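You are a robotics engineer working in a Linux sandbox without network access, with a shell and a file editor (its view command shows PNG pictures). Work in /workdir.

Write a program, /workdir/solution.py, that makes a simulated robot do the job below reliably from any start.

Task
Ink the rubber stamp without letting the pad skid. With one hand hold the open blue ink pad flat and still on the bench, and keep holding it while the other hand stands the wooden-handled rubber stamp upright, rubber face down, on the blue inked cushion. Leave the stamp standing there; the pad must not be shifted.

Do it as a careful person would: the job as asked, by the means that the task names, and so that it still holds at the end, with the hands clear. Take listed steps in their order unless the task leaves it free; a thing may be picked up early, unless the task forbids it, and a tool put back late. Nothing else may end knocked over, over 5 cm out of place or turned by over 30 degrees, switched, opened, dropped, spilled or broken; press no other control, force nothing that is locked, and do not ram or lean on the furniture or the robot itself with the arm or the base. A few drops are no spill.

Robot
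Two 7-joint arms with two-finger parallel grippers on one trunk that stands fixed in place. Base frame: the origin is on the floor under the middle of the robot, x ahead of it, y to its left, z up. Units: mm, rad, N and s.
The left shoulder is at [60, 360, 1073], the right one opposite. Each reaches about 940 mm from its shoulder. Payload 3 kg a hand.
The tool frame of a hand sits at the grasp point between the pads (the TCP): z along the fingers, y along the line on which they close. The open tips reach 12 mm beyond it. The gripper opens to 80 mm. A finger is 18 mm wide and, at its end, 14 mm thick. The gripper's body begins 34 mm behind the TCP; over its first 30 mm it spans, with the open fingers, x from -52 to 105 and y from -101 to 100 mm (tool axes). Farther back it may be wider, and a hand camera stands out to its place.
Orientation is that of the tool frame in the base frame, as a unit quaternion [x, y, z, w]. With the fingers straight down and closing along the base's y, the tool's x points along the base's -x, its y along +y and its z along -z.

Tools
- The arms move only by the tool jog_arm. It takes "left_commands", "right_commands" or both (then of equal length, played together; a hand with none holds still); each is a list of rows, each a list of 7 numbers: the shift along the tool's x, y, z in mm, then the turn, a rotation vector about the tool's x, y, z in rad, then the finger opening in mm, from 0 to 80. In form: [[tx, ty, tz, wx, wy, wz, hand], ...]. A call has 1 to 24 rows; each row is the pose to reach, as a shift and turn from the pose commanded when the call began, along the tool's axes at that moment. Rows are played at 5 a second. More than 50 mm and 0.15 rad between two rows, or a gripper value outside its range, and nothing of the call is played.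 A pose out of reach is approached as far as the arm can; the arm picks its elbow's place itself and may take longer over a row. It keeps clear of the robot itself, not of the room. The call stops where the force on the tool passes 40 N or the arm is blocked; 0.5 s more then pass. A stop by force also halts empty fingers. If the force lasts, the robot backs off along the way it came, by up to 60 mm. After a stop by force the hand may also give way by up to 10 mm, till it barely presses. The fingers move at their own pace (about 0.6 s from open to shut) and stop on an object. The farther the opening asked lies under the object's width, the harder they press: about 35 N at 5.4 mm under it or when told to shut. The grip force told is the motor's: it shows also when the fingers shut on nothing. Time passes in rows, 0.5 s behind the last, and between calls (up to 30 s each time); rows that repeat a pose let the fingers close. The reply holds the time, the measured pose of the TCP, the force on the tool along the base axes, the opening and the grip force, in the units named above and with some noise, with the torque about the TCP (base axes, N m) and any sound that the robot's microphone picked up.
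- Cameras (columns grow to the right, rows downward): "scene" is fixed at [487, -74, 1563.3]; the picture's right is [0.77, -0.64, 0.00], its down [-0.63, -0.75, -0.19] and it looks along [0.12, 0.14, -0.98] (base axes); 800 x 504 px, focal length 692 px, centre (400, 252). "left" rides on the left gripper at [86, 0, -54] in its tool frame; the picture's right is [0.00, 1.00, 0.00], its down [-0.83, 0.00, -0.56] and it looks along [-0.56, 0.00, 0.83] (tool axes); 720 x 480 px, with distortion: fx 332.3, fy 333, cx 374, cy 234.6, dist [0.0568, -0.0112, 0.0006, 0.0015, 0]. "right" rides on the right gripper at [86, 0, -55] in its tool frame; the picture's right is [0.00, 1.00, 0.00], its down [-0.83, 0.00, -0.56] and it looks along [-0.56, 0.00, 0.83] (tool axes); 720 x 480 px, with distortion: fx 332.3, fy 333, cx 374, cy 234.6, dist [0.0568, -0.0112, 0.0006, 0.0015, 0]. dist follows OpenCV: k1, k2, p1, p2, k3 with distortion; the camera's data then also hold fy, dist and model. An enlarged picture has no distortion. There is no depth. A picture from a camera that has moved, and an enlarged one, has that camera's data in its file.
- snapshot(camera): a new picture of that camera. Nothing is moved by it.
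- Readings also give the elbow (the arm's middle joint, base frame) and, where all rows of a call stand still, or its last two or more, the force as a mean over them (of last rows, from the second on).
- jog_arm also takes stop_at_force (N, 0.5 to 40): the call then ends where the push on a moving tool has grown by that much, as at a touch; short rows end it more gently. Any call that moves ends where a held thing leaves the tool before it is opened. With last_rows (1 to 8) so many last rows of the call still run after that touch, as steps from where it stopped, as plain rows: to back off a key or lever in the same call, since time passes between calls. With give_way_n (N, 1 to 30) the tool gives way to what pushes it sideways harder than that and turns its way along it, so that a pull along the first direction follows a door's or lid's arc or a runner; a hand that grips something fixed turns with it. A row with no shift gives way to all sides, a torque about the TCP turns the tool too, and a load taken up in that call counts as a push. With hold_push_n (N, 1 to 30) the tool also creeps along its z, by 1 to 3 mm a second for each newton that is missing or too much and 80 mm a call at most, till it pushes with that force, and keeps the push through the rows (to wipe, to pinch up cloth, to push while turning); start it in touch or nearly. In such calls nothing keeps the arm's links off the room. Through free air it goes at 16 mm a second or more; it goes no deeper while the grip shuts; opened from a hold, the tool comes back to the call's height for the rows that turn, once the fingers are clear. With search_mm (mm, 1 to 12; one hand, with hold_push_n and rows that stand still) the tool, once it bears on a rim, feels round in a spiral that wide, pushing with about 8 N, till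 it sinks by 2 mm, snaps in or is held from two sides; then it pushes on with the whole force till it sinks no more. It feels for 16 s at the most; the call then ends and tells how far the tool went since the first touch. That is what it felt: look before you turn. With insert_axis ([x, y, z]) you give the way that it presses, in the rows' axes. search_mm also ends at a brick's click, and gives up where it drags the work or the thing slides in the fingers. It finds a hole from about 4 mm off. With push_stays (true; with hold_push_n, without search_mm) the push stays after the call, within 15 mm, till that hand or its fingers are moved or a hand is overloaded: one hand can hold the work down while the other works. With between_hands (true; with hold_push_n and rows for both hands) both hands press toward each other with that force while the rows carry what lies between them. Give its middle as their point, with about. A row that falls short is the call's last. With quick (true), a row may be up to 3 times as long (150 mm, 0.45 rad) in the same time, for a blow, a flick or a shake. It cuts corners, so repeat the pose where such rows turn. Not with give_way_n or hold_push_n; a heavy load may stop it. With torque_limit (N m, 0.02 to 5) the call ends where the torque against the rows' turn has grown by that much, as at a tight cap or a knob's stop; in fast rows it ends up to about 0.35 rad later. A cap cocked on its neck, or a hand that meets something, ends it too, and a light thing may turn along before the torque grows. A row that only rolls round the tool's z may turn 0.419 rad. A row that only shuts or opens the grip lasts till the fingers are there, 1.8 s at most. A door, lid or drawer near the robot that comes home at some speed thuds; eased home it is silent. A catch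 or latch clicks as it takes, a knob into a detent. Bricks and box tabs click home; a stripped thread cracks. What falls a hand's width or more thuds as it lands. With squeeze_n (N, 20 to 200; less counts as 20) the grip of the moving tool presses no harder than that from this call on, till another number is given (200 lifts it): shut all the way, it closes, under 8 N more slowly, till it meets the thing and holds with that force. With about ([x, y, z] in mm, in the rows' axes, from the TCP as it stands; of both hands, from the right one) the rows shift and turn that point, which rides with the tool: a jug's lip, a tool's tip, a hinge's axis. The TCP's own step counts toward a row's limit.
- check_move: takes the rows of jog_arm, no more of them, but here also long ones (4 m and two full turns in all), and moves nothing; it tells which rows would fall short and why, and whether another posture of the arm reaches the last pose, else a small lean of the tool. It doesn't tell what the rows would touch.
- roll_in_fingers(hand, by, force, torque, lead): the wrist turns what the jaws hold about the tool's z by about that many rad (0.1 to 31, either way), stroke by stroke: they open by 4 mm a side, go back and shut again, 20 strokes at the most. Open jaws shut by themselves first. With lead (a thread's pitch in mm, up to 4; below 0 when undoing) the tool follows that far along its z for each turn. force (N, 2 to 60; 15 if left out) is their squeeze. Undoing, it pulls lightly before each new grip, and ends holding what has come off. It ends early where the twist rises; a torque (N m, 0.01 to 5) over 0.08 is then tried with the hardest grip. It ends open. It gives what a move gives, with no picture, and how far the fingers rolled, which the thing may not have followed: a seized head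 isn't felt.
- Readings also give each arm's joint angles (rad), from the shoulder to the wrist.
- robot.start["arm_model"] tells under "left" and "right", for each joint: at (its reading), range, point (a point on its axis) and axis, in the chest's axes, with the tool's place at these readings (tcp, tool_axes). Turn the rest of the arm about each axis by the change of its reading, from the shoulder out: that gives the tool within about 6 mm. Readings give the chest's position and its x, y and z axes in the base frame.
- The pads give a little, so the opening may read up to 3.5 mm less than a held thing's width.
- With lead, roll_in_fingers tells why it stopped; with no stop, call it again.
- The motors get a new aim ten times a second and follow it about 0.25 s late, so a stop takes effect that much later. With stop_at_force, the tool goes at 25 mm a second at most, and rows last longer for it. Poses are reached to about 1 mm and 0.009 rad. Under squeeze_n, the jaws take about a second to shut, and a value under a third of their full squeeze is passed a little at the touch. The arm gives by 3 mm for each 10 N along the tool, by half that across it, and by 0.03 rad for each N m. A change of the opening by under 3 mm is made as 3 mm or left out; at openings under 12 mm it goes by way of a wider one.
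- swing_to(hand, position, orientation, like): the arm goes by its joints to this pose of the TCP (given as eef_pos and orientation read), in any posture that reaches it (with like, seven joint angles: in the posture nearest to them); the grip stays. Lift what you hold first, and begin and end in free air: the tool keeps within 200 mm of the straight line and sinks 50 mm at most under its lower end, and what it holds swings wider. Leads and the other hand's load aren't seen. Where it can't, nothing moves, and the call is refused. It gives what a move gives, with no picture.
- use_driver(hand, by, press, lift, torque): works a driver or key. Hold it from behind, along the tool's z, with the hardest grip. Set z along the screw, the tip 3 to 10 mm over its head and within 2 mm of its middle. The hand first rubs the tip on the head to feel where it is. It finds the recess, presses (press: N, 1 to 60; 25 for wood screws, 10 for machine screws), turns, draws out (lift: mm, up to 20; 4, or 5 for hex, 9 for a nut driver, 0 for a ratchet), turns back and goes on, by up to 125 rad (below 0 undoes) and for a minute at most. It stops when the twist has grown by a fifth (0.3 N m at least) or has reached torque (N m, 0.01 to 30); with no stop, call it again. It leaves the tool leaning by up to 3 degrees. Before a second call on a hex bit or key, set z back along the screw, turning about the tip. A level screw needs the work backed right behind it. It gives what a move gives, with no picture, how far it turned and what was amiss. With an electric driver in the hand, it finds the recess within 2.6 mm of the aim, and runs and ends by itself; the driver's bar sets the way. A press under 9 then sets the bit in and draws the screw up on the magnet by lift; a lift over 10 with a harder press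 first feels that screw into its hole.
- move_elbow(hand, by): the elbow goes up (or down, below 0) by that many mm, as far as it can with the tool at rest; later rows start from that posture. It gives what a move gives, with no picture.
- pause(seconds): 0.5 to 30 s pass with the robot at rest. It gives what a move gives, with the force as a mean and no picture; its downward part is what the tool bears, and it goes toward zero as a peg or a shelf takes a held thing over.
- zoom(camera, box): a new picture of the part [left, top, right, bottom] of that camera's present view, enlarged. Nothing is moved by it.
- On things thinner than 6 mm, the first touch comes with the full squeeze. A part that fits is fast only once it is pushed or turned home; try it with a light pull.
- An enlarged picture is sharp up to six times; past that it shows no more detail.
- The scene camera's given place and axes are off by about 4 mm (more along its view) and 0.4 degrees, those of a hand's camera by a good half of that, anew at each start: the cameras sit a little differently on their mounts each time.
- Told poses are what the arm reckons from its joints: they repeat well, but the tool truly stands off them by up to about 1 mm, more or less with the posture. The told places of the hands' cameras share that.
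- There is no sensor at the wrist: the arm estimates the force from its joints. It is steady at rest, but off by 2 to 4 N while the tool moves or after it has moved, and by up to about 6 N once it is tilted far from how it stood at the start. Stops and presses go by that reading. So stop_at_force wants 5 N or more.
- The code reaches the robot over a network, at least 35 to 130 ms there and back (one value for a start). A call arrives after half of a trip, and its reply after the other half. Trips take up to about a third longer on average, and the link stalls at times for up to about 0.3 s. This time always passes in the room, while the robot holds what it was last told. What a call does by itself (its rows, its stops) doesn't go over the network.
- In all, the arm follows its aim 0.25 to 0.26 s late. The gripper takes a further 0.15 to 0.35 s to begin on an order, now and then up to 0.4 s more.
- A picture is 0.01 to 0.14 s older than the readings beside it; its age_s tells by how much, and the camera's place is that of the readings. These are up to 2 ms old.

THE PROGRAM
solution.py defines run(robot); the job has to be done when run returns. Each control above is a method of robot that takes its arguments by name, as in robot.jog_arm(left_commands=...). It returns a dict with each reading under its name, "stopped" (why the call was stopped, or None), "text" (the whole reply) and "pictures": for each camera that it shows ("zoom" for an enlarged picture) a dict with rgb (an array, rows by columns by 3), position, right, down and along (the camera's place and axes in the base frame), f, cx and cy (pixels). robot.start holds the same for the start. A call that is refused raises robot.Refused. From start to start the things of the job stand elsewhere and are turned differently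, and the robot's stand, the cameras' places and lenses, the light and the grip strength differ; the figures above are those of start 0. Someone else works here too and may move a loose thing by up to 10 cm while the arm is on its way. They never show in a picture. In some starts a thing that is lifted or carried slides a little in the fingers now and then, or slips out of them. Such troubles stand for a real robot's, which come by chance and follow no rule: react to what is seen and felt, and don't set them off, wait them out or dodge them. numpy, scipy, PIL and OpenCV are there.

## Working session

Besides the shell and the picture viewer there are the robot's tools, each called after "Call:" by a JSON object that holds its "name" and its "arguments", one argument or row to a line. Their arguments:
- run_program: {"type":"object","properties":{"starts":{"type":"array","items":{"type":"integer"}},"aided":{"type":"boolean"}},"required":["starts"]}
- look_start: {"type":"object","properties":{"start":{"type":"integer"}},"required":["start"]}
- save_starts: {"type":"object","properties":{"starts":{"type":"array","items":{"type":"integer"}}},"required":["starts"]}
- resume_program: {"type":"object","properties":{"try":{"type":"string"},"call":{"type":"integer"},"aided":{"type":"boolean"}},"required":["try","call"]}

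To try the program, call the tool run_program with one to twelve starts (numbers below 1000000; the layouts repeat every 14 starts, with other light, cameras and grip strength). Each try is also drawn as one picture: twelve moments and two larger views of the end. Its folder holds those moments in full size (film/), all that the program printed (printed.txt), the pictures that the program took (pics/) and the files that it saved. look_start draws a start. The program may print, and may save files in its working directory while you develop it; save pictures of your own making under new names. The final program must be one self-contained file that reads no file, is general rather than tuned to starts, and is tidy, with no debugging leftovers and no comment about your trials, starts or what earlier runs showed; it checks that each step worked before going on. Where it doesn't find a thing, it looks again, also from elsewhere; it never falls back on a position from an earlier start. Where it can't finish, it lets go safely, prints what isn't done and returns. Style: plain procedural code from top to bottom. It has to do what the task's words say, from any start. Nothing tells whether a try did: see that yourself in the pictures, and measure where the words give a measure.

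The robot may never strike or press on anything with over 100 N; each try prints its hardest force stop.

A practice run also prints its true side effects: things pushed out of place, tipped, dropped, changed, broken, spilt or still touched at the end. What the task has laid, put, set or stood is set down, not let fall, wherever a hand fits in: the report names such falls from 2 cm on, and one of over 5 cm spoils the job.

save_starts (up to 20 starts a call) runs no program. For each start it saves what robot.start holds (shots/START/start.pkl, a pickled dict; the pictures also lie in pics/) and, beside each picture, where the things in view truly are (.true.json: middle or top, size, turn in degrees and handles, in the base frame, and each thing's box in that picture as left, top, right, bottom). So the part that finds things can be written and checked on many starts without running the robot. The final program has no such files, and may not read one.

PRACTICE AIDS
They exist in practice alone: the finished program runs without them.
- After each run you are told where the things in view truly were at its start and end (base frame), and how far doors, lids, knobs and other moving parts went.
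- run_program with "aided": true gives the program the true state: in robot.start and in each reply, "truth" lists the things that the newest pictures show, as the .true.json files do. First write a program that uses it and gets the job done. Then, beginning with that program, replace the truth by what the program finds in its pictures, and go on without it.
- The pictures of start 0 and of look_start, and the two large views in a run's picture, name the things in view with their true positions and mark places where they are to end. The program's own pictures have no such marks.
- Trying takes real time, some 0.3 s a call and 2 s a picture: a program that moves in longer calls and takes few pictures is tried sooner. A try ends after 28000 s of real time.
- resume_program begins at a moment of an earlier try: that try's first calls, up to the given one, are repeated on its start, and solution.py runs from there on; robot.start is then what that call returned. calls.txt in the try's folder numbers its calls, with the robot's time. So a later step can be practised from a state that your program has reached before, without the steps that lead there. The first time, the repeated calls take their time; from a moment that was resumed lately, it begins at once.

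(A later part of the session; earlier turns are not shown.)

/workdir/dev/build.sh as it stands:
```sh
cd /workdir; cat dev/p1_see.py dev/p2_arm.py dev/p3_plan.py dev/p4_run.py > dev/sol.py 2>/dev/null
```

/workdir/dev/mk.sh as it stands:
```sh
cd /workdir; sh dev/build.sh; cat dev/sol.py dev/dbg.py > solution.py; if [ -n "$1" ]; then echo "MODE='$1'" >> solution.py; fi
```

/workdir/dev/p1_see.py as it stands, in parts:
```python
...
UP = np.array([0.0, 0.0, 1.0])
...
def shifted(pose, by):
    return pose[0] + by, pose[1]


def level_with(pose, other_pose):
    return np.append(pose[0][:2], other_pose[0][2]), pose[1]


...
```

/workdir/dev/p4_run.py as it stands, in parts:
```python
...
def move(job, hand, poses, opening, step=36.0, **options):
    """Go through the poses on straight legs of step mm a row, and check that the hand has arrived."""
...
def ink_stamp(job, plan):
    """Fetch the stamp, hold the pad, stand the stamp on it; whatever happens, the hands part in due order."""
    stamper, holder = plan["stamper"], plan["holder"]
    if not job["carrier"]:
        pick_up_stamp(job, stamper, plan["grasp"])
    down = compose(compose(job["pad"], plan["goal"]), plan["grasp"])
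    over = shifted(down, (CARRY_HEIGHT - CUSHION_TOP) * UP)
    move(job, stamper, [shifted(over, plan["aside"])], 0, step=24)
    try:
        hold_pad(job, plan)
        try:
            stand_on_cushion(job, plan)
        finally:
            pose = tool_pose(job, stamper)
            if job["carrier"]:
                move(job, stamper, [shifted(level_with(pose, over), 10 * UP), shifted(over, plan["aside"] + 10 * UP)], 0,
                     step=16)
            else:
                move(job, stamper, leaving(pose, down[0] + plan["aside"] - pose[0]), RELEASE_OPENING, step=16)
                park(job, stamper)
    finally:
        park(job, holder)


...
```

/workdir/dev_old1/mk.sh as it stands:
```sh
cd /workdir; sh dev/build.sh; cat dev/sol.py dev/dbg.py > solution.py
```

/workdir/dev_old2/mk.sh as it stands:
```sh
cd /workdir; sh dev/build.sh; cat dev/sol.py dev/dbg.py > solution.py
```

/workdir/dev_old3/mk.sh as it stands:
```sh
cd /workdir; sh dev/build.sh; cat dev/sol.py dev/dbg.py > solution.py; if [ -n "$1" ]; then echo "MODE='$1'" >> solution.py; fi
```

```bash
cd /workdir; python3 - <<'E'
p='dev/p4_run.py'
s=open(p).read()
old='''                move(job, stamper, [shifted(level_with(pose, over), 10 * UP), shifted(over, plan["aside"] + 10 * UP)], 0,
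                     step=16)
'''
new='''                high = shifted(over, 10 * UP)
                move(job, stamper, [level_with(pose, high), shifted(high, plan["aside"])], 0, step=16)
'''
assert old in s
open(p,'w').write(s.replace(old,new))
E
cat dev/p1_see.py; cat dev/dbg.py
```

```text
"""Hold the open ink pad down with one hand and stand the rubber stamp on its cushion with the other.

Lengths are in mm, angles in rad, forces in N. A pose is a pair (position, rotation matrix).
"""
import cv2
import numpy as np
from scipy import ndimage
from scipy.optimize import minimize
from scipy.spatial import cKDTree
from scipy.spatial.distance import cdist
from scipy.spatial.transform import Rotation

UP = np.array([0.0, 0.0, 1.0])
HANDS = ("left", "right")
CIRCLE = np.radians(np.arange(0, 360, 15))

# The pad's frame lies on the bench under the cushion's middle: x along the hinge, y toward the lid.
CUSHION_HALF = np.array([50.6, 31.5])
CUSHION_TOP = 14.0
PAD_HALF = np.array([55.0, 72.0])
LID_MIDDLE = 72.0
LID_FLOOR = 4.0
CUSHION_SHAPE = dict(colour="blue", labels=[],
                     parts=[np.array([[*CUSHION_HALF * (i, j), CUSHION_TOP] for i in (-1, 1) for j in (-1, 1)])])

# The stamp's frame lies in the middle of its rubber face: x along the block, z up the handle.
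KNOB = np.array([0.0, 0.0, 62.0])
KNOB_WIDTH = 32.0
FACE = np.array([[29 * i, 14 * j, 0] for i in (-1, 1) for j in (-1, 1)])
BLOCK = np.array([[x * i, y * j, z] for i in (-1, 1) for j in (-1, 1) for x, y, z in
                  [(29, 14, 3), (30.6, 14, 4), (29, 15.6, 4), (30.6, 14, 16), (29, 15.6, 16), (29, 14, 18)]])
NECK, PEAR = (np.array([[r * np.cos(a), r * np.sin(a), z] for z, r in profile for a in np.arange(16) * np.pi / 8])
              for profile in ([(17, 8.5), (35, 7.3)],
                              [(35, 7.3), (54, 14.6), (61, 15.5), (67, 14.7), (72, 12.3), (75.6, 7.8), (77.5, 2)]))
STAMP_SHAPE = dict(colour="wood", parts=[BLOCK, NECK, PEAR],
                   labels=[np.array([[x, y, z] for x in (-27, 27) for z in (6, 17)]) for y in (-15.6, 15.6)])

CELL = 5.0
GRID_X, GRID_Y = np.arange(300, 1200, CELL), np.arange(-750, 750, CELL)


# ---------------------------------------------------------------- geometry

def turn(axis, angle):
    return Rotation.from_euler(axis, angle).as_matrix()


def yaw_of(rot):
    return np.arctan2(rot[..., 1, 0], rot[..., 0, 0])


def tilt_of(rot):
    return np.arccos(np.clip(rot[2, 2], -1, 1))


def angle_between(a, b):
    return Rotation.from_matrix(a.T @ b).magnitude()


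def to_base(pose, points):
    return pose[0] + np.asarray(points) @ pose[1].T


def to_local(pose, points):
    return (np.asarray(points) - pose[0]) @ pose[1]


def compose(a, b):
    return to_base(a, b[0]), a[1] @ b[1]


def inverse(pose):
    return -pose[0] @ pose[1], pose[1].T


def shifted(pose, by):
    return pose[0] + by, pose[1]


def level_with(pose, other_pose):
    return np.append(pose[0][:2], other_pose[0][2]), pose[1]


def over_pad(pad, points, margin):
    return np.all(np.abs(to_local(pad, points)[..., :2] - [0, LID_MIDDLE / 2]) < PAD_HALF + margin, -1)


def combinations(*choices):
    """Every way to take one of each of the choices, as one array for each."""
    picks = np.indices([len(choice) for choice in choices]).reshape(len(choices), -1)
    return [np.asarray(choice)[pick] for choice, pick in zip(choices, picks)]


# ---------------------------------------------------------------- seeing

def ramp(value, low, high):
    return np.clip((value - low) / (high - low), 0, 1)


def read_view(picture, robot_balls):
    """A picture with maps of how wooden, ink blue, bench green and grey each pixel is, and if the robot hides it."""
    r, g, b = cv2.split(cv2.GaussianBlur(picture["rgb"].astype(np.float32), (0, 0), 0.7))
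    total = r + g + b + 30
    warmth = (r - (g + b) / 2) / total
    wood = ramp(warmth, 0.02, 0.08) * ramp(cv2.dilate(warmth, np.ones((5, 5))), 0.055, 0.085)
    blue = ramp((b - g) / total, 0.05, 0.085)
    green = ramp((g - r) / total, 0.01, 0.04) * (1 - blue)
    grey = (1 - wood) * (1 - blue) * (1 - green)
    blue *= ramp((b - g) / (cv2.dilate(b - g, np.ones((7, 7))).clip(1)), 0.2, 0.7)

    rows, columns = np.mgrid[2:r.shape[0]:4, 2:r.shape[1]:4]
    sight = rays(picture, np.dstack([columns, rows]))
    centres, radii = robot_balls[:, :3] - picture["position"], 1.1 * robot_balls[:, 3] + 1
    tangents = np.sum(centres ** 2, 1) - radii ** 2
    ahead = tangents > 45 ** 2
    hidden = sight @ centres[ahead].T > np.outer(np.linalg.norm(sight, axis=1), np.sqrt(tangents[ahead]))
    clear = cv2.resize(np.float32(~hidden.any(1)).reshape(rows.shape), r.shape[::-1])
    clear[[0, -1]] = clear[:, [0, -1]] = 0
    return dict(picture, wood=wood, blue=blue, green=green, grey=grey, clear=clear)


def project(view, points):
    """Pixels of points in the base frame; what lies behind the camera lands far off the picture."""
    ray = np.asarray(points) - view["position"]
    depth = np.maximum(ray @ view["along"], 1e-3)
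    x, y = np.clip(ray @ view["right"] / depth, -2, 2), np.clip(ray @ view["down"] / depth, -2, 2)
    k1, k2, p1, p2, k3 = view.get("dist", np.zeros(5))
    r2 = x * x + y * y
    gain = 1 + r2 * (k1 + r2 * (k2 + r2 * k3))
    x, y = (x * gain + 2 * p1 * x * y + p2 * (r2 + 2 * x * x),
            y * gain + 2 * p2 * x * y + p1 * (r2 + 2 * y * y))
    return np.stack([view["f"] * x + view["cx"], view.get("fy", view["f"]) * y + view["cy"]], -1)


def rays(view, pixels):
    lens = np.array([[view["f"], 0, view["cx"]], [0, view.get("fy", view["f"]), view["cy"]], [0, 0, 1]])
    flat = cv2.undistortPoints(np.asarray(pixels, float).reshape(-1, 1, 2), lens,
                               np.asarray(view.get("dist", np.zeros(5)), float))[:, 0]
    return view["along"] + flat @ np.array([view["right"], view["down"]])


def sample(view, image, points):
    """The image's values where the points show, nan outside the picture."""
    u, v = np.moveaxis(project(view, points), -1, 0)
    return ndimage.map_coordinates(image, [v, u], order=1, cval=np.nan)


def fit_shape(view, shape, pose, free, about=np.zeros(3), size=110, must_show=1.0):
    """Move a shape's outline onto the patch of its colour, starting at pose.

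    free holds the first search step for x, y, z and for turns about the base's axes (0: fixed).
    Returns the pose and its contrast: 1 where all inside has the colour and nothing around has.
    Labels don't count, nor do hidden parts, as long as the share must_show is in sight.
    """
    pieces = shape["parts"] + shape["labels"]
    points, cuts = np.vstack(pieces) - about, np.cumsum([len(piece) for piece in pieces])[:-1]
    pivot, free = to_base(pose, about), np.array(free, float)
    pixels = project(view, to_base(pose, points + about))
    scale = size / max(np.ptp(pixels, axis=0).max(), 1)
    corner = (pixels.min(0) + pixels.max(0)) / 2 - size / scale
    warp = np.column_stack([scale * np.eye(2), -scale * corner])
    tint, clear, wood = (cv2.warpAffine(view[key], warp, (2 * size, 2 * size))
                         for key in (shape["colour"], "clear", "wood"))
    patch = np.dstack([tint, np.maximum(tint, clear * (1 - wood))])
    brush = cv2.getStructuringElement(cv2.MORPH_ELLIPSE, (size // 14 * 2 + 1,) * 2)

    def posed(steps):
        change = np.zeros(6)
        change[free > 0] = steps * free[free > 0]
        return pivot + change[:3], Rotation.from_rotvec(change[3:]).as_matrix() @ pose[1]

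    def contrast(steps):
        mask = np.zeros(tint.shape, np.uint8)
        for k, piece in enumerate(np.split((project(view, to_base(posed(steps), points)) - corner) * scale, cuts)):
            hull = cv2.convexHull(np.int32((piece - 0.5 * np.sign(piece - piece.mean(0))) * 16))
            cv2.fillConvexPoly(mask, hull, 2 if k < len(shape["parts"]) else 1, cv2.LINE_8, 4)
        within, around = cv2.mean(patch, mask // 2), cv2.mean(patch, cv2.dilate(mask, brush) * (mask == 0))
        return within[0] / max(within[1], must_show) - around[0] / max(around[1], must_show)

    steps = np.zeros(np.count_nonzero(free))
    for reach in (1.0, -0.4) if len(steps) else ():
        simplex = np.vstack([steps, steps + reach * np.eye(len(steps))])
        steps = minimize(lambda s: 0.003 * s @ s - contrast(s), steps, method="Nelder-Mead", options=dict(
            initial_simplex=simplex, xatol=0.04, fatol=0.002, maxfev=60 * len(steps))).x
    position, rot = posed(steps)
    return (position - rot @ about, rot), contrast(steps)


def lid_greyness(view, pad):
    spots = [[x, LID_MIDDLE + y, LID_FLOOR] for x in range(-45, 46, 9) for y in range(-10, 27, 6)]
    return np.nan_to_num(sample(view, view["grey"], to_base(pad, spots)), nan=0.5).mean()


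def find_pad(view, bench):
    """The pad's pose from its blue cushion and the grey lid beside it, or None.

    While the bench's height is None, the cushion has to show whole: its size then tells its distance.
    """
    patches = cv2.morphologyEx(np.uint8(view["blue"] > 0.5), cv2.MORPH_OPEN, np.ones((3, 3)))
    best, best_contrast = None, 0.7
    for outline in cv2.findContours(patches, cv2.RETR_EXTERNAL, cv2.CHAIN_APPROX_SIMPLE)[0]:
        sight, cut_off = rays(view, outline), view["clear"][outline[..., 1], outline[..., 0]].min() < 0.5
        if cv2.contourArea(outline) < 250 or sight[:, 2].max() > -0.15 or (cut_off and bench is None):
            continue
        middle, sides, angle = cv2.minAreaRect(np.float32(sight[:, :2] / -sight[:, 2:]))
        drop = np.sqrt(4 * CUSHION_HALF.prod() / (sides[0] * sides[1]))
        if bench is not None:
            drop = view["position"][2] - bench - CUSHION_TOP
        guess = (view["position"] + drop * np.array([*middle, -1]) - CUSHION_TOP * UP,
                 turn("z", np.radians(angle + (90 if sides[1] > sides[0] else 0))))
        pad, contrast = fit_shape(view, CUSHION_SHAPE, guess, [3, 3, 6, 0, 0, 0.05], size=200,
                                  must_show=1.0 if bench is None else 0.6)
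        flipped = pad[0], pad[1] @ turn("z", np.pi)
        lead = lid_greyness(view, pad) - lid_greyness(view, flipped)
        if contrast > best_contrast and abs(lead) > 0.25:
            best, best_contrast = (pad if lead > 0 else flipped), contrast
    return best


def grid(heights):
    """Points over the whole reach of the arms, by x, y and height."""
    return np.stack(np.meshgrid(GRID_X, GRID_Y, heights, indexing="ij"), -1)


def grid_value(table, points):
    points = np.asarray(points)
    index = [(points[..., 0] - GRID_X[0]) / CELL, (points[..., 1] - GRID_Y[0]) / CELL]
    return ndimage.map_coordinates(table, np.reshape(index, (2, -1)), order=1).reshape(points.shape[:-1])


def map_bench(views, bench):
    """For each cell of the grid, how far it lies inside the bench top, and inside its bare green parts."""
    cells = grid([bench])[:, :, 0]
    green = np.any([sample(view, view["green"], cells) > 0.9 for view in views], 0)
    labels, count = ndimage.label(ndimage.binary_opening(green, np.ones((5, 5))))
    top = np.zeros(green.shape, np.uint8)
    if count:
        largest = labels == 1 + np.argmax(np.bincount(labels.ravel())[1:])
        cv2.fillConvexPoly(top, cv2.convexHull(cv2.findNonZero(np.uint8(largest))), 1)
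    inside = ndimage.distance_transform_edt(top) - ndimage.distance_transform_edt(1 - top)
    return CELL * inside, CELL * ndimage.distance_transform_edt(green & (top > 0))


def match_stamp(view, stamp):
    return fit_shape(view, STAMP_SHAPE, stamp, [6, 6, 0, 0, 0, 0.25], KNOB / 2, size=70)


def list_stamps(view, bench, inside, pad):
    """Poses in which the stamp, standing or lying, fits a wooden patch on the bench or on the pad's tray."""
    cells = grid([bench + 15])[:, :, 0]
    wood = np.nan_to_num(sample(view, view["wood"], cells)) * (inside > 0)
    spot = ndimage.gaussian_filter(wood, 13 / CELL) - ndimage.gaussian_filter(wood, 45 / CELL)
    peaks = (spot == ndimage.maximum_filter(spot, 11)) & (spot > 0.2)
    standing = [(0.0, turn("z", yaw)) for yaw in CIRCLE[:12:2]]
    lying = [[(lift, turn("z", yaw) @ fallen) for yaw in CIRCLE[::2]]
             for lift, fallen in ((16.0, turn("x", np.pi / 2)), (30.0, turn("y", 1.84)))]
    matches = []
    for cell in cells[peaks][np.argsort(-spot[peaks])[:8]]:
        sight = cell - view["position"]
        for ways in (standing, *lying):
            guesses = []
            for lift, rot in ways:
                for middle in np.outer([12, 30, 52], rot[:, 2]):
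                    low, high = (cell + sight * (bench + ground + lift + middle[2] - cell[2]) / sight[2] - middle
                                 for ground in (0, CUSHION_TOP))
                    on_tray = np.all(np.abs(to_local(pad, high + rot @ KNOB / 3)[:2]) < CUSHION_HALF + 5)
                    guesses.append(fit_shape(view, STAMP_SHAPE, (high if on_tray else low, rot), np.zeros(6), size=50))
            matches += [match_stamp(view, guess[0]) for guess in sorted(guesses, key=lambda guess: -guess[1])[:2]
                        if guess[1] > 0.35]
    return [stamp for stamp, contrast in matches if contrast > (0.65 if over_pad(pad, stamp[0], 40) else 0.74)]


def find_stamp(views, bench, inside, pad):
    """The stamp's pose that all views together bear out best, or None."""
    return max((stamp for view in views for stamp in list_stamps(view, bench, inside, pad)), default=None,
               key=lambda stamp: sum(match_stamp(view, stamp)[1] ** 5 for view in views))

# ---- development wrappers
_T={}
import builtins as _b
def print(*a):
    with open('log.txt','a') as f: _b.print(*a,file=f)
    s=str(a[0])
    if not s.startswith(('[','    fit','STATE','PLAN')): _b.print(*a)
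np.set_printoptions(suppress=True)
def _truth():
    t=_T.get('truth') or []
    st=[a for a in t if a['name']=='rubber stamp']; top=[a for a in t if a['name']=='ink pad' and 'top' in a]
    return (st[0] if st else None),(top[0] if top else None)
class _Proxy:
    def __init__(s,r): s.r=r; s.start=r.start; s.Refused=r.Refused; s.n=0; _T['truth']=r.start.get('truth')
    def __getattr__(s,name):
        f=getattr(s.r,name)
        def g(**kw):
            r=f(**kw); s.n+=1
            if r.get('truth') and r.get('pictures'): _T['truth']=r['truth']
            if name=='check_move': print(f'[{s.n}] check:',r['text'][:300])
            elif name in('jog_arm','pause','swing_to','move_elbow'):
                hs=[h for h in HANDS if h+'_commands' in kw or kw.get('hand')==h] or HANDS
                o={k:v for k,v in kw.items() if 'commands' not in k and k not in('insert_axis','position','orientation','like')}
                for h in hs: print(f"[{s.n}] {r['time']:.1f} {h[0]} n{len(kw.get(h+'_commands',[]))} {r[h+'_eef_pos']} F{r[h+'_wrist_force']} w{r[h+'_gripper_width']} g{r[h+'_grip_force']} q{np.round(r[h+'_joint angles'],1).tolist()}".replace(', ',' '),o or '',(r['stopped'] or '')[:75], ('| other F%s press %s'%(r[other(h)+'_wrist_force'],r.get(other(h)+'_still pressing with')) if r.get(other(h)+'_still pressing with') else ''), {k:v for k,v in r.items() if 'sound' in k or 'heard' in k} or '')
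            return r
        return g
_look=look
def look(job,camera):
    v=_look(job,camera); v['name']=camera; v['truth']=_T.get('truth'); return v
_fit=fit_shape
def fit_shape(view,shape,pose,free,*a,**k):
    p,c=_fit(view,shape,pose,free,*a,**k); colour=shape['colour']
    if k.get('size',0)>=150:
        if view.get('truth'): _T['truth']=view['truth']
        st,top=_truth(); e=''
        if colour=='wood':
            if st: e='err %s yaw %.0f true tilt %s'%((to_base(p,[0,0,39])-st['centre']).round(1),(np.degrees(yaw_of(p[1]))-st['yaw']+90)%180-90,st['tilt'])
        else:
            e='sight %.2f '%cushion_in_sight(view,pose)
            if top: e+='err %s yaw %.1f'%((p[0]+14*UP-top['top']).round(1),(np.degrees(yaw_of(p[1]))-top['yaw']+90)%180-90)
        _T['n']=_T.get('n',0)+1
        print('    fit%02d'%_T['n'],view.get('name',''),colour,p[0].round(1),'yaw %.0f tilt %.1f c %.2f'%(np.degrees(yaw_of(p[1])),np.degrees(tilt_of(p[1])),c),'moved',(p[0]-pose[0]).round(1),e)
        im=view['rgb'].copy()
        for part in shape['parts']: cv2.polylines(im,[cv2.convexHull(np.int32(project(view,to_base(p,part))*16))],True,(255,0,255),1,cv2.LINE_AA,4)
        cv2.imwrite('fit%02d.jpg'%_T['n'],im[...,::-1])
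    return p,c
_choose=choose_plan
def choose_plan(job):
    P=_choose(job); A=lambda h,R:np.degrees(tool_angles(h,R)).round()
    print('STATE pad',job['pad'][0].round(),round(np.degrees(yaw_of(job['pad'][1]))),'stamp',job['stamp'][0].round(),'tilt',round(np.degrees(tilt_of(job['stamp'][1]))),'carrier',job['carrier'])
    if P is None: print('PLAN none'); return P
    if 'hold' not in P:
        S=P['stamper']; print('PLAN restand',S,'cost %.0f'%P['cost'],'pick',A(S,job['stamp'][1]@P['grasp'][1]),'set',A(S,P['goal'][1]@P['grasp'][1]),'at',P['goal'][0].round()); return P
    S,H=P['stamper'],P['holder']
    print('PLAN',S,'cost %.0f'%P['cost'],'pick',A(S,job['stamp'][1]@P['grasp'][1]),'set',A(S,job['pad'][1]@P['goal'][1]@P['grasp'][1]),'hold',A(H,job['pad'][1]@P['hold'][1]),P['hold'][0].round(),'goal',P['goal'][0],'aside',P['aside'].round(),'bench %.1f'%job['bench'])
    return P
_run=run
def run(robot): _run(_Proxy(robot))
MODE=None
_ink=ink_stamp
def ink_stamp(job,plan):
    if MODE in('drop','lay') and not _T.get('dropped'):
        _T['dropped']=1; h=plan['stamper']
        rng=np.random.default_rng(int(abs(job['pad'][0][0]*1000))%10000)
        pick_up_stamp(job,h,plan['grasp'])
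        down = compose(compose(job["pad"], plan["goal"]), plan["grasp"]); wait=shifted(down,plan['aside']+16*UP)
        for _ in range(200):
            P,R=between(h,tool_pose(job,h),wait,[rng.uniform(.2,1)]); st=compose((P[0],R[0]),inverse(job['grasp']))
            R0=R[0]
            if MODE=='lay': R0=turn('z',rng.uniform(-1.2,1.2))@R0; st=compose((P[0],R0),inverse(job['grasp']))
            a=rng.choice([0,np.pi])+rng.uniform(-.3,.3); ax=st[1]@[np.cos(a),np.sin(a),0]
            R2=Rotation.from_rotvec(ax*(0.6 if MODE=='drop' else 0.95)).as_matrix()@R0
            P2=P[0]-(25*UP if MODE=='lay' else 0)
            if judge(job,h,P2[None],R2[None],80)[0][0]<60 and abs(R2[2,1])<0.6: break
        move(job,h,[(P[0],R0),(P[0],R2),(P2,R2)],0,step=24)
        job['carrier']=None; set_fingers(job,h,80)
        raise Setback('test drop')
    return _ink(job,plan)
_low=lower_to_touch
def lower_to_touch(job,hand,level):
    if MODE=='over' and hand==job['carrier'] and not _T.get('dropped'):
        _T['dropped']=1; job['carrier']=None; set_fingers(job,hand,RELEASE_OPENING); raise Setback('test drop')
    return _low(job,hand,level)
```

```bash
cd /workdir; cat dev/p2_arm.py dev/p3_plan.py
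```

```text
# ---------------------------------------------------------------- the arms' shape and reach

FINGERS_DOWN = np.diag([-1.0, 1.0, -1.0])
YAW_FROM = {"left": np.radians(-245), "right": np.radians(-115)}

# Balls (x, y, z, radius) that wrap the right hand and one shut finger, in the tool frame. The left is mirrored.
HAND_BALLS = np.array(
    [[0, y, -54, 26] for y in range(-80, 81, 20)]
    + [[0, y, -84, 32 - abs(y) / 13] for y in range(-81, 82, 27)]
    + [[-39, y, z, 17] for y in (-11, 11) for z in (-55, -75)]
    + [[95, 0, -65, 24], [68, 0, -78, 13], [46, 0, -87, 13]]
    + [[0, -70, -130, 29], [0, -45, -132, 32], [0, 60, -110, 17], [0, 88, -106, 19]]
    + [[0, 0, z, 48] for z in (-135, -165, -200, -235)], float)
FINGER_BALLS = np.array([[0, 7, 3, 13], [0, 13, -13, 14], [0, 19, -27, 15]], float)
ARM_RADII = np.array([58, 62, 60, 56, 56, 68, 70, 72, 75], float)


def tool_rot(yaw, lean=0.0, roll=0.0):
    """Fingers down, turned by yaw; a positive lean tips the hand back over its camera, a roll tips it sideways."""
    return Rotation.from_euler("ZYX", np.stack(np.broadcast_arrays(yaw, -lean, roll), -1)).as_matrix() @ FINGERS_DOWN


def tool_angles(hand, rot):
    """Yaw, lean and roll of a tool; the yaw is counted within the span that this wrist can turn."""
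    rot = rot @ FINGERS_DOWN
    yaw = YAW_FROM[hand] + (yaw_of(rot) - YAW_FROM[hand]) % (2 * np.pi)
    return np.array([yaw, np.arcsin(rot[..., 2, 0].clip(-1, 1)), np.arctan2(rot[..., 2, 1], rot[..., 2, 2])])


def between(hand, start, end, shares):
    """Poses on the straight way from start to end, turning the way round that the wrist can."""
    first, last = tool_angles(hand, start[1]), tool_angles(hand, end[1])
    return start[0] + np.outer(shares, end[0] - start[0]), tool_rot(*(first + np.outer(shares, last - first)).T)


def read_arm(start, hand):
    model = {key: np.array(value, float) for key, value in start["arm_model"][hand].items()}
    chest, axes = np.array(start["chest position"]), np.array(start["chest axes"])
    return dict(hand=hand, at=model["at"], range=model["range"], axis=model["axis"] @ axes,
                point=chest + model["point"] @ axes, tcp=chest + model["tcp"] @ axes,
                tool=(model["tool_axes"] @ axes).T)


def forward(arm, joints):
    """For rows of joint angles: the tool's positions and rotations, and each joint's point and axis."""
    rot, shift = np.tile(np.eye(3), (len(joints), 1, 1)), np.zeros((len(joints), 3))
    points, axes = [], []
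    for point, axis, change in zip(arm["point"], arm["axis"], (joints - arm["at"]).T):
        points.append(rot @ point + shift)
        axes.append(rot @ axis)
        rot = rot @ Rotation.from_rotvec(change[:, None] * axis).as_matrix()
        shift = points[-1] - rot @ point
    return rot @ arm["tcp"] + shift, rot @ arm["tool"], np.stack(points, 1), np.stack(axes, 1)


def solve_arm(arm, positions, rots):
    """Joint angles for tool poses, and a cost that grows near the arm's limits (inf: out of reach)."""
    low, high = arm["range"].T + [[0.12], [-0.12]]
    low[3] = 0.62
    sight = positions - arm["point"][0]
    bearing = np.arctan2(sight[:, 1], sight[:, 0])
    joints = np.tile([0, 0.8, 0, 1.6, 0, 0.7, 0], (len(positions), 1))
    joints[:, 0] = bearing * np.sign(arm["axis"][0, 2])
    joints[:, 6] = (tool_angles(arm["hand"], rots)[0] - bearing) * np.sign(-arm["axis"][0, 2])
    for _ in range(22):
        joints = joints.clip(low, high)
        position, rot, points, axes = forward(arm, joints)
        error = np.hstack([(positions - position) / 300,
                           Rotation.from_matrix(rots @ rot.transpose(0, 2, 1)).as_rotvec()])
        rates = np.concatenate([np.cross(axes, position[:, None] - points) / 300, axes], 2)
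        pull = (rates @ error[..., None])[..., 0]
        rates[((joints <= low) & (pull < 0)) | ((joints >= high) & (pull > 0))] = 0
        step = (rates @ np.linalg.solve(rates.transpose(0, 2, 1) @ rates + 0.003 * np.eye(6), error[..., None]))[..., 0]
        joints = joints + step / np.maximum(1, np.abs(step).max(1, keepdims=True) / 0.4)
    joints = joints.clip(low, high)
    room = np.minimum(joints - low, high - joints)
    cost = 25 * ((0.35 - room).clip(0) / 0.35).sum(1) + 3 * np.abs(joints[:, 2])
    return joints, np.where(np.linalg.norm(error, axis=1) < 0.006, cost, np.inf)


def arm_balls(arm, joints, opening):
    """Balls that wrap the hand, wrist and forearm at rows of joint angles."""
    position, rot, points, axes = forward(arm, joints)
    mirror, finger = np.sign(arm["axis"][0, 2]), FINGER_BALLS + [0, opening / 2, 0, 0]
    hand = np.vstack([HAND_BALLS * [1, mirror, 1, 1], finger, finger * [1, -1, 1, 1]])
    elbow, wrist, side = points[:, 3], points[:, 4], axes[:, 5] * mirror
    back = axes[:, 4] * np.sign(np.sum(axes[:, 4] * (elbow - wrist), 1, keepdims=True))
    links = [(wrist + position - 207 * rot[:, :, 2]) / 2, wrist, wrist + 72 * side,
             *(wrist + 72 * side + length * back for length in (70, 140)),
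             *(wrist + length * back for length in (210, 280)), (wrist + 300 * back + elbow) / 2, elbow]
    centres = np.hstack([position[:, None] + hand[:, :3] @ rot.transpose(0, 2, 1), np.stack(links, 1)])
    radii = np.broadcast_to(np.concatenate([hand[:, 3], ARM_RADII]), centres.shape[:2])
    return np.dstack([centres, radii])


def gaps(these, those):
    """The least distance between each set of balls in these and each set in those."""
    flat = those.reshape(-1, 4)
    return np.array([(cdist(balls[:, :3], flat[:, :3]) - balls[:, 3:] - flat[:, 3]).min(0)
                     .reshape(len(those), -1).min(1) for balls in these])


def stamp_balls(stamp):
    """Balls that wrap the stamp: one set for each of its places."""
    centres = to_base(stamp, [[-18, 0, 9], [0, 0, 9], [18, 0, 9], [0, 0, 36], KNOB]).reshape(-1, 5, 3)
    return np.dstack([centres, np.tile([21, 18, 21, 12, 17], (len(centres), 1))])


def map_clutter(views, bench, inside, pad, stamp):
    """Points where other things may stand: no camera sees the bench or the floor through them."""
    heights = np.arange(12, 260, 16.0)
    cells = grid(bench + heights)[::2, ::2]
    taken, free = np.zeros(cells.shape[:3], bool), np.zeros(cells.shape[:3], bool)
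    for view in views:
        sight = cells - view["position"]
        landing = cells + sight * (bench - cells[..., 2:]) / sight[..., 2:].clip(None, -1)
        shows = sample(view, view["clear"], cells) > 0.99
        doubt = np.ones((2 * int(0.007 * view["f"]) + 1,) * 2)
        green = sample(view, cv2.erode(view["green"], doubt), cells) > 0.3
        floor = (grid_value(inside, landing) < 10) & (landing[..., 0] < cells[..., 0])
        free |= shows & (green | floor & (sample(view, view["wood"], cells) > 0.5))
        taken |= shows & (sample(view, view["green"], cells) < 0.3)
    taken &= ~free & (inside[::2, ::2, None] > 20) & ~over_pad(pad, cells, 20)
    taken &= np.linalg.norm(cells[..., :2] - to_base(stamp, KNOB / 2)[:2], axis=-1) > 60
    for level in np.flatnonzero(heights > 85):
        taken[..., level] &= ndimage.binary_dilation(
            ndimage.binary_erosion(taken[..., level - 1] & taken[..., level], np.ones((5, 5))), np.ones((5, 5)))
    return cells[taken]


# ---------------------------------------------------------------- planning

CARRY_HEIGHT = 33.0
TRAVEL_HEIGHT = 125.0
RELEASE_OPENING = 56.0
HOLD_FORCE = 8
MAX_COST = 420.0
PARK = {"left": (np.array([430.0, 450.0, 1050.0]), FINGERS_DOWN),
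        "right": (np.array([430.0, -450.0, 1050.0]), FINGERS_DOWN)}
HAND_CORNERS = np.array([[x, y * side, z] for side in (-1, 1) for x, y, z in
                         [(20, 101, -34), (-20, 101, -34), (-52, 21, -44), (100, 14, -48), (114, 14, -67)]], float)

# All grasps of the knob that are considered, as poses of the tool in the stamp's frame.
GRASP_YAWS, GRASP_LEANS, GRASP_ROLLS = combinations(
    CIRCLE, np.radians([-115, -90, -80, -68, -45, -35, -22, -10, 0, 10, 20, 30, 38, 45, 50]), np.radians([-20, 0, 20]))
GRASP_ROTS = tool_rot(GRASP_YAWS, GRASP_LEANS, GRASP_ROLLS)
GRASP_PLACES = KNOB - 4 * UP - 3 * np.cos(GRASP_LEANS)[:, None] * GRASP_ROTS[:, :, 2]

# Where the pad can be held down (x, y, z, cost): on its open lid or, if need be, on an end of its tray.
HOLD_SPOTS = ([(x, LID_MIDDLE + y, LID_FLOOR, 0.1 * np.hypot(x, y)) for x in (-33, 0, 33) for y in (-13, 0, 14)]
              + [(x, y, CUSHION_TOP + 1, 70) for x in (-43, 43) for y in (-20, 0, 20)])


def other(hand):
    return HANDS[hand == "left"]


def tool_pose(job, hand):
    return np.array(job["now"][hand + "_eef_pos"]), Rotation.from_quat(job["now"][hand + "_orientation"]).as_matrix()


def park_joints(arm):
    return solve_arm(arm, *(part[None] for part in PARK[arm["hand"]]))[0]


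def judge(job, hand, positions, rots, opening):
    """The cost of each tool pose (reach, limits, other things, the bench, earlier blocks) and the arm's balls there."""
    joints, cost = solve_arm(job["arms"][hand], positions, rots)
    balls = arm_balls(job["arms"][hand], joints, opening)
    room = (job["clutter"].query(balls[..., :3], distance_upper_bound=110)[0] - balls[..., 3]).min(1)
    corners = positions[:, None] + HAND_CORNERS @ rots.transpose(0, 2, 1)
    lows = np.hstack([corners[..., 2] - 10 * over_pad(job["pad"], corners, 5),
                      np.where(balls[..., 3] > 45, balls[..., 2] - balls[..., 3] - 10, np.inf)])
    tips = positions[:, 2] + 12 * rots[:, 2, 2] - (opening / 2 + 7) * np.abs(rots[:, 2, 1])
    clearance = np.minimum(lows.min(1), tips + 12) - job["bench"]
    cost += (25 - room).clip(0) + 4 * (5 - room).clip(0) + 5 * (15 - clearance).clip(0)
    for position, rot in job["blocked"][hand]:
        cost += 100 * ((np.linalg.norm(positions - position, axis=1) < 30) & (np.sum(rots * rot, (1, 2)) > 2.9))
    return np.where(clearance < 8, np.inf, cost), balls


def judge_way(job, hand, poses, opening):
    legs = [between(hand, a, b, np.linspace(0, 1, 7)) for a, b in zip(poses, poses[1:])]
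    cost, balls = judge(job, hand, *map(np.concatenate, zip(*legs)), opening)
    return cost.max(), balls


def gap_cost(gap):
    return (35 - gap).clip(0) + 4 * (18 - gap).clip(0) + 200 * (5 - gap).clip(0)


def trail_cost(job, places):
    """The cost of carrying the stamp to places: a short way is best, off the pad, other things and the bench's edge."""
    start = np.append(job["stamp"][0][:2], job["bench"])
    trail = np.linspace(start + CARRY_HEIGHT * UP, places, 12)
    return (0.04 * np.linalg.norm(places - start, axis=-1) + 30 * over_pad(job["pad"], trail, 20).mean(0)
            + 2 * (45 - job["clutter"].query(trail)[0].min(0)).clip(0)
            + 0.5 * (110 - grid_value(job["inside"], places)).clip(0))


def cheapest(options):
    return sorted((option for option in options if option["cost"] < MAX_COST), key=lambda option: option["cost"])


def approach(pick):
    return [shifted(pick, TRAVEL_HEIGHT * UP), shifted(pick, 18 * UP - 45 * pick[1][:, 2])]


def lifted(stamp, grasp):
    """The tool's pose with the stamp lifted; a lying stamp goes higher, so that its block can swing down."""
    return shifted(compose(stamp, grasp), CARRY_HEIGHT * (1 + 0.4 * np.sin(tilt_of(stamp[1]))) * UP)


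def carry_start(job, grasp):
    return tool_pose(job, job["carrier"]) if job["carrier"] else lifted(job["stamp"], grasp)


def leaving(pose, aside):
    """The way of the open hand off the knob, and then out from beside the other hand."""
    backed = shifted(pose, -42 * pose[1][:, 2])
    return [backed, shifted(backed, 0.3 * aside + 25 * UP), shifted(backed, aside + 70 * UP)]


def judge_picks(job, hand):
    """The cost of each grasp of the stamp where it is; of a stamp in the hand, only its present grasp counts."""
    if job["carrier"]:
        likeness = np.sum(GRASP_ROTS * job["grasp"][1], (1, 2))
        return np.where((likeness >= max(likeness.max(), 1 + 2 * np.cos(0.15))) & (hand == job["carrier"]), 0, np.inf)
    rots = job["stamp"][1] @ GRASP_ROTS
    cost = judge(job, hand, to_base(job["stamp"], GRASP_PLACES), rots, 80)[0]
    cost[np.abs(rots[:, 2, 1]) > 0.36] = np.inf
    return cost + 2 * np.abs(tool_angles(hand, rots)[0])


def judge_fetch(job, hand, grasp):
    """The cost of the hand's way to the stamp, with the other hand parked."""
    if job["carrier"]:
        return 0.0
    pick = compose(job["stamp"], grasp)
    cost, balls = judge_way(job, hand, [tool_pose(job, hand), *approach(pick), pick], 80)
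    return 0.5 * cost + gap_cost(gaps(job["parked"][other(hand)], balls).min() - 10)


def list_grasps(job, hand, pick_costs):
    """Ways to take the stamp by its knob and stand it on the cushion, the cheapest first."""
    pad, options = job["pad"], []
    pick_yaws, set_yaws = (tool_angles(hand, pose[1] @ GRASP_ROTS)[0] for pose in (job["stamp"], pad))
    for along in (-10, 0, 10):
        middle = np.array([along, 0, CUSHION_TOP])
        set_costs, balls = judge(job, hand, to_base(pad, middle + GRASP_PLACES), pad[1] @ GRASP_ROTS, RELEASE_OPENING)
        set_costs += 25 * GRASP_LEANS ** 2 + 200 * GRASP_ROLLS ** 2 + 0.8 * abs(along)
        for i in np.flatnonzero(set_costs < MAX_COST):
            twists = GRASP_YAWS[i] - GRASP_YAWS
            askew = np.abs(np.sin(twists))
            costs = pick_costs + 4 * np.abs(pick_yaws - set_yaws[i]) + 70 * askew
            costs[(askew > 0.3) | (GRASP_LEANS != GRASP_LEANS[i]) | (GRASP_ROLLS != GRASP_ROLLS[i])] = np.inf
            k = costs.argmin()
            options.append(dict(cost=costs[k] + set_costs[i], grasp=(GRASP_PLACES[k], GRASP_ROTS[k]),
                                goal=(middle, turn("z", twists[k])), balls=balls[i]))
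    return cheapest(options)


def list_holds(job, hand):
    """Ways to press the shut fingertips on the pad, the cheapest first."""
    pad = job["pad"]
    spots, yaws, leans, rolls = combinations(
        HOLD_SPOTS, CIRCLE, np.radians([-45, -40, -30, -15, 2, 15, 24, 28]), np.radians([-12, 0, 12]))
    rots = tool_rot(yaws, leans, rolls)
    places = spots[:, :3] + np.outer(np.abs(rots[:, 2, :2]) @ [7, 12], UP) - 12 * rots[:, :, 2]
    costs, balls = judge(job, hand, to_base(pad, places), pad[1] @ rots, 0)
    costs += spots[:, 3] + 25 * leans ** 2 + 300 * rolls ** 2 + 2 * np.abs(tool_angles(hand, pad[1] @ rots)[0])
    costs += 8 * (8 - grid_value(job["inside"], to_base(pad, spots[:, :3]))).clip(0)
    return cheapest(dict(cost=costs[i], hold=(places[i], rots[i]), balls=balls[i]) for i in range(len(costs)))


def pair_costs(job, grasps, holds):
    """The cost of each grasp with each hold, by the room that the holding hand leaves to the stamp and its hand."""
    hold_balls = np.array([hold["balls"] for hold in holds])
    stamps = np.vstack([stamp_balls(compose(job["pad"], grasp["goal"])) for grasp in grasps])
    room = np.minimum(gaps([grasp["balls"] for grasp in grasps], hold_balls), gaps(stamps, hold_balls) + 6)
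    return gap_cost(room) + np.add.outer([grasp["cost"] for grasp in grasps], [hold["cost"] for hold in holds])


def list_pairs(job, stamper, pick_costs):
    """Grasps and holds that fit side by side at the pad: the best of a sample, bettered by turns."""
    grasps = list_grasps(job, stamper, pick_costs)[:1200]
    holds = list_holds(job, other(stamper))[:3000] if grasps else []
    if not holds:
        return []
    some_grasps, some_holds = grasps[::1 + len(grasps) // 150], holds[::1 + len(holds) // 350]
    seeds, pairs = [some_grasps[i] for i in np.argsort(pair_costs(job, some_grasps, some_holds).min(1))[:8]], {}
    for _ in range(2):
        partners = np.unique(pair_costs(job, seeds, holds).argmin(1))
        costs = pair_costs(job, grasps, [holds[j] for j in partners])
        for column, j in enumerate(partners):
            for i in np.argsort(costs[:, column])[:3]:
                pairs[i, j] = dict(grasps[i], cost=costs[i, column], hold=holds[j]["hold"],
                                   stamper=stamper, holder=other(stamper))
        seeds = [grasps[i] for i in np.unique(costs.argmin(0))]
    return list(pairs.values())


def add_ways(job, plan):
    """Choose where the stamp waits beside the pad while the other hand comes, and add the cost of all ways."""
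    stamper, holder, pad = plan["stamper"], plan["holder"], job["pad"]
    hold, goal = compose(pad, plan["hold"]), compose(pad, plan["goal"])
    start, down = carry_start(job, plan["grasp"]), compose(goal, plan["grasp"])
    over = shifted(down, (CARRY_HEIGHT - CUSHION_TOP) * UP)
    come_cost, come = judge_way(job, holder, [PARK[holder], shifted(hold, TRAVEL_HEIGHT * UP), hold], 0)
    common = plan["cost"] + 0.5 * come_cost + judge_fetch(job, stamper, plan["grasp"])
    best = dict(plan, cost=np.inf)
    for angle, distance in zip(*combinations(CIRCLE[::2], (120, 170))):
        aside = distance * np.array([np.cos(angle), np.sin(angle), 0])
        foot = goal[0] + aside
        if over_pad(pad, foot, 45) or grid_value(job["inside"], foot) < 40 or common > MAX_COST:
            continue
        carry_cost, carry = judge_way(job, stamper, [start, shifted(over, aside), over], KNOB_WIDTH)
        leave_cost, leave = judge_way(job, stamper, [down, *leaving(down, aside), PARK[stamper]], RELEASE_OPENING)
        passing = min(gaps(come[-1:], carry[7:]).min(), gaps(come[-1:], leave).min(),
                      gaps(stamp_balls((np.linspace(foot, goal[0], 7)[:, None], goal[1])), come[-1:]).min() + 6)
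        cost = (common + 0.5 * max(carry_cost, leave_cost) + trail_cost(job, foot) + 0.04 * distance
                + gap_cost(min(gaps(carry[7:8], come).min(), gaps(job["parked"][holder], carry).min()) - 10)
                + 0.5 * gap_cost(passing))
        if cost < best["cost"]:
            best = dict(plan, cost=cost, aside=aside)
    return best


def list_plans(job):
    plans = []
    for pair in cheapest(pair for hand in HANDS for pair in list_pairs(job, hand, judge_picks(job, hand)))[:25]:
        if len(plans) >= 5 and pair["cost"] + 15 > min(plan["cost"] for plan in plans):
            break
        plans.append(add_ways(job, pair))
    return cheapest(plans)


def list_picks(job, rot):
    """The best grasps of each hand, as (cost, hand, grasp), for a stamp that is to be put down turned by rot."""
    if job["carrier"]:
        return [(0.0, job["carrier"], job["grasp"])]
    slants = 25 * np.arccos(-(rot @ GRASP_ROTS)[:, 2, 2].clip(-1, 1)) ** 2 + 200 * GRASP_ROLLS ** 2
    costs = {hand: judge_picks(job, hand) + slants for hand in HANDS}
    return [(costs[hand][k], hand, (GRASP_PLACES[k], GRASP_ROTS[k]))
            for hand in HANDS for k in np.argsort(costs[hand])[:16] if costs[hand][k] < MAX_COST]


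def list_moves(job, rest, wanted):
    """Ways to put the stamp on a bare part of the bench, where the wanted pair's grasp can be taken next.

    rest is the stamp's pose there, but for its place and its yaw.
    """
    spots = grid([job["bench"] + rest[0][2]])[::6, ::6, 0][job["bare"][::6, ::6] > 48 + 2 * rest[0][2]]
    spots, turns = combinations(spots[~over_pad(job["pad"], spots, 70 + 2 * rest[0][2])],
                                turn("z", CIRCLE[:, None]) @ rest[1])
    if not len(spots):
        return []

    def judge_spots(hand, grasp):
        return judge(job, hand, spots + turns @ grasp[0], turns @ grasp[1], 80)[0]

    spot_costs = trail_cost(job, spots) + 0.04 * np.linalg.norm(spots - job["pad"][0], axis=1)
    if wanted:
        spot_costs += judge_spots(wanted["stamper"], wanted["grasp"]).clip(0, 150)
    spots, turns, spot_costs = (values[np.argsort(spot_costs)[:500]] for values in (spots, turns, spot_costs))
    options = []
    for pick_cost, hand, grasp in list_picks(job, rest[1]):
        start = carry_start(job, grasp)
        costs = spot_costs + judge_spots(hand, grasp)
        costs += 4 * np.abs(tool_angles(hand, turns @ grasp[1])[0] - tool_angles(hand, start[1])[0])
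        goal = spots[costs.argmin()], turns[costs.argmin()]
        carry_cost, carry = judge_way(job, hand, [start, lifted(goal, grasp)], KNOB_WIDTH)
        cost = pick_cost + costs.min() + judge_fetch(job, hand, grasp) + 0.5 * min(carry_cost, MAX_COST)
        cost += gap_cost(gaps(job["parked"][other(hand)], carry).min() - 10)
        options.append(dict(cost=cost, stamper=hand, grasp=grasp, goal=goal))
    return cheapest(options)


def list_restands(job, wanted):
    """Ways to stand the stamp on the bench or, if it lies too badly for that, to turn it round first."""
    options = list_moves(job, (np.zeros(3), np.eye(3)), wanted)
    if job["carrier"] or tilt_of(job["stamp"][1]) < 1 or (options and (options[0]["cost"] < 200 or job["restands"])):
        return options
    k = np.argmin((job["stamp"][1] @ GRASP_ROTS)[:, 2, 2] + (GRASP_LEANS < np.radians(-70)))
    lying, next_grasp = shifted(job["stamp"], -job["bench"] * UP), (GRASP_PLACES[k], GRASP_ROTS[k])
    return cheapest(option for hand in HANDS
                    for option in list_moves(job, lying, dict(stamper=hand, grasp=next_grasp))) or options
```

```bash
cd /workdir; sh dev/mk.sh lay; python3 -c "import ast;ast.parse(open('solution.py').read())"; tail -2 solution.py
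```

```text
    return _low(job,hand,level)
MODE='lay'
```

Call:
{"name": "run_program", "arguments": {
  "starts": [45,48,56,57],
  "aided": true
}}

```text
start 45: the program ran to its end; ended at 230 s after 93 calls; force stops 0; side effects: none; picture: runs/017_start45/film.png
truly, at the start (base frame, mm): ink pad middle [709.0, -118.0, 728.0], turned -64.0 degrees; rubber stamp middle [678.0, 46.0, 759.0], turned -131.0 degrees; ink pad top [676.0, -134.0, 734.0], turned -64.0 degrees; jug base middle [678.0, -572.0, 960.0], turned 78.0 degrees; based vacuum jug middle [683.0, -548.0, 841.0], turned 78.0 degrees; socket wrench middle [1000.0, 10.0, 756.0], turned -10.0 degrees; marker pen middle [800.0, -310.0, 729.0], turned 0.0 degrees; jug lid middle [679.0, -569.0, 729.0], turned to 0.0 degrees (shut 0.0, open 70.0)
truly, at the end (base frame, mm): ink pad middle [712.0, -105.0, 728.0], turned -59.0 degrees; rubber stamp middle [680.0, -123.0, 773.0], turned -61.0 degrees; ink pad top [681.0, -124.0, 734.0], turned -59.0 degrees; jug base middle [678.0, -572.0, 960.0], turned 78.0 degrees; based vacuum jug middle [683.0, -548.0, 841.0], turned 78.0 degrees; jug lid middle [679.0, -569.0, 729.0], turned to 0.0 degrees (shut 0.0, open 70.0)
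truly, parts that move: jug lid turns from 0 (shut) to 70 (open) degrees: 0 at the start, 0 to 0 on the way, 0 at the end
Setback: test drop
Setback: the right hand didn't get where it should (stopped in row 6 (right hand): the force on the tool changed by as much as was asked; the commanded pose now lies on the row's line, as far along as the tool got)
Setback: the right hand didn't get where it should (stopped in row 7 (right hand): the force on the tool changed by as much as was asked; the commanded pose now lies on the row's line, as far along as the tool got)
Done: the stamp stands on the cushion.

start 48: the program ran to its end; ended at 98 s after 50 calls; force stops 0; side effects: none; picture: runs/017_start48/film.png
truly, at the start (base frame, mm): ink pad middle [680.0, -55.0, 728.0], turned 85.0 degrees; rubber stamp middle [832.0, 172.0, 759.0], turned 108.0 degrees; ink pad top [716.0, -58.0, 734.0], turned 85.0 degrees; jug base middle [678.0, -472.0, 960.0], turned 78.0 degrees; based vacuum jug middle [683.0, -448.0, 841.0], turned 78.0 degrees; marker pen middle [800.0, -210.0, 729.0], turned 0.0 degrees; jug lid middle [679.0, -469.0, 729.0], turned to 0.0 degrees (shut 0.0, open 70.0)
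truly, at the end (base frame, mm): ink pad middle [680.0, -54.0, 728.0], turned 85.0 degrees; rubber stamp middle [717.0, -57.0, 773.0], turned 86.0 degrees; ink pad top [716.0, -57.0, 734.0], turned 85.0 degrees; jug base middle [678.0, -472.0, 960.0], turned 78.0 degrees; based vacuum jug middle [683.0, -448.0, 841.0], turned 78.0 degrees; jug lid middle [679.0, -469.0, 729.0], turned to 0.0 degrees (shut 0.0, open 70.0); socket wrench middle [688.0, -638.0, 756.0], turned -136.0 degrees
truly, parts that move: jug lid turns from 0 (shut) to 70 (open) degrees: 0 at the start, 0 to 0 on the way, 0 at the end
Setback: the stamp isn't between the fingers
Done: the stamp stands on the cushion.

start 56: the program ran to its end; ended at 105 s after 48 calls; force stops 0; side effects: none; picture: runs/017_start56/film.png
truly, at the start (base frame, mm): ink pad middle [605.0, 35.0, 728.0], turned 11.0 degrees; rubber stamp middle [762.0, 11.0, 759.0], turned 49.0 degrees; ink pad top [612.0, -1.0, 734.0], turned 11.0 degrees; marker pen middle [750.0, -260.0, 729.0], turned 0.0 degrees; based vacuum jug middle [633.0, -498.0, 841.0], turned 78.0 degrees; jug lid middle [629.0, -519.0, 729.0], turned to 0.0 degrees (shut 0.0, open 70.0)
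truly, at the end (base frame, mm): ink pad middle [605.0, 34.0, 728.0], turned 12.0 degrees; rubber stamp middle [612.0, 1.0, 773.0], turned -170.0 degrees; ink pad top [612.0, -1.0, 734.0], turned 12.0 degrees; jug base middle [628.0, -522.0, 960.0], turned 78.0 degrees; based vacuum jug middle [633.0, -498.0, 841.0], turned 78.0 degrees; jug lid middle [629.0, -519.0, 729.0], turned to 0.0 degrees (shut 0.0, open 70.0); socket wrench middle [638.0, -688.0, 756.0], turned -136.0 degrees
truly, parts that move: jug lid turns from 0 (shut) to 70 (open) degrees: 0 at the start, 0 to 0 on the way, 0 at the end
Setback: the stamp isn't between the fingers
Done: the stamp stands on the cushion.

start 57: the program ran to its end; ended at 207 s after 88 calls; force stops 0; side effects: none; picture: runs/017_start57/film.png
truly, at the start (base frame, mm): ink pad middle [715.0, 26.0, 728.0], turned 88.0 degrees; rubber stamp middle [726.0, 158.0, 759.0], turned 64.0 degrees; ink pad top [751.0, 25.0, 734.0], turned 88.0 degrees; jug base middle [728.0, -522.0, 960.0], turned 78.0 degrees; based vacuum jug middle [733.0, -498.0, 841.0], turned 78.0 degrees
truly, at the end (base frame, mm): ink pad middle [716.0, 26.0, 728.0], turned 88.0 degrees; rubber stamp middle [752.0, 35.0, 773.0], turned 86.0 degrees; ink pad top [752.0, 25.0, 734.0], turned 88.0 degrees; jug base middle [728.0, -522.0, 960.0], turned 78.0 degrees; based vacuum jug middle [733.0, -498.0, 841.0], turned 78.0 degrees; jug lid middle [729.0, -519.0, 729.0], turned to 0.0 degrees (shut 0.0, open 70.0)
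truly, parts that move: jug lid turns from 0 (shut) to 70 (open) degrees: 0 at the start, 0 to 0 on the way, 0 at the end
Setback: test drop
Setback: the stamp isn't between the fingers
Done: the stamp stands on the cushion.
```

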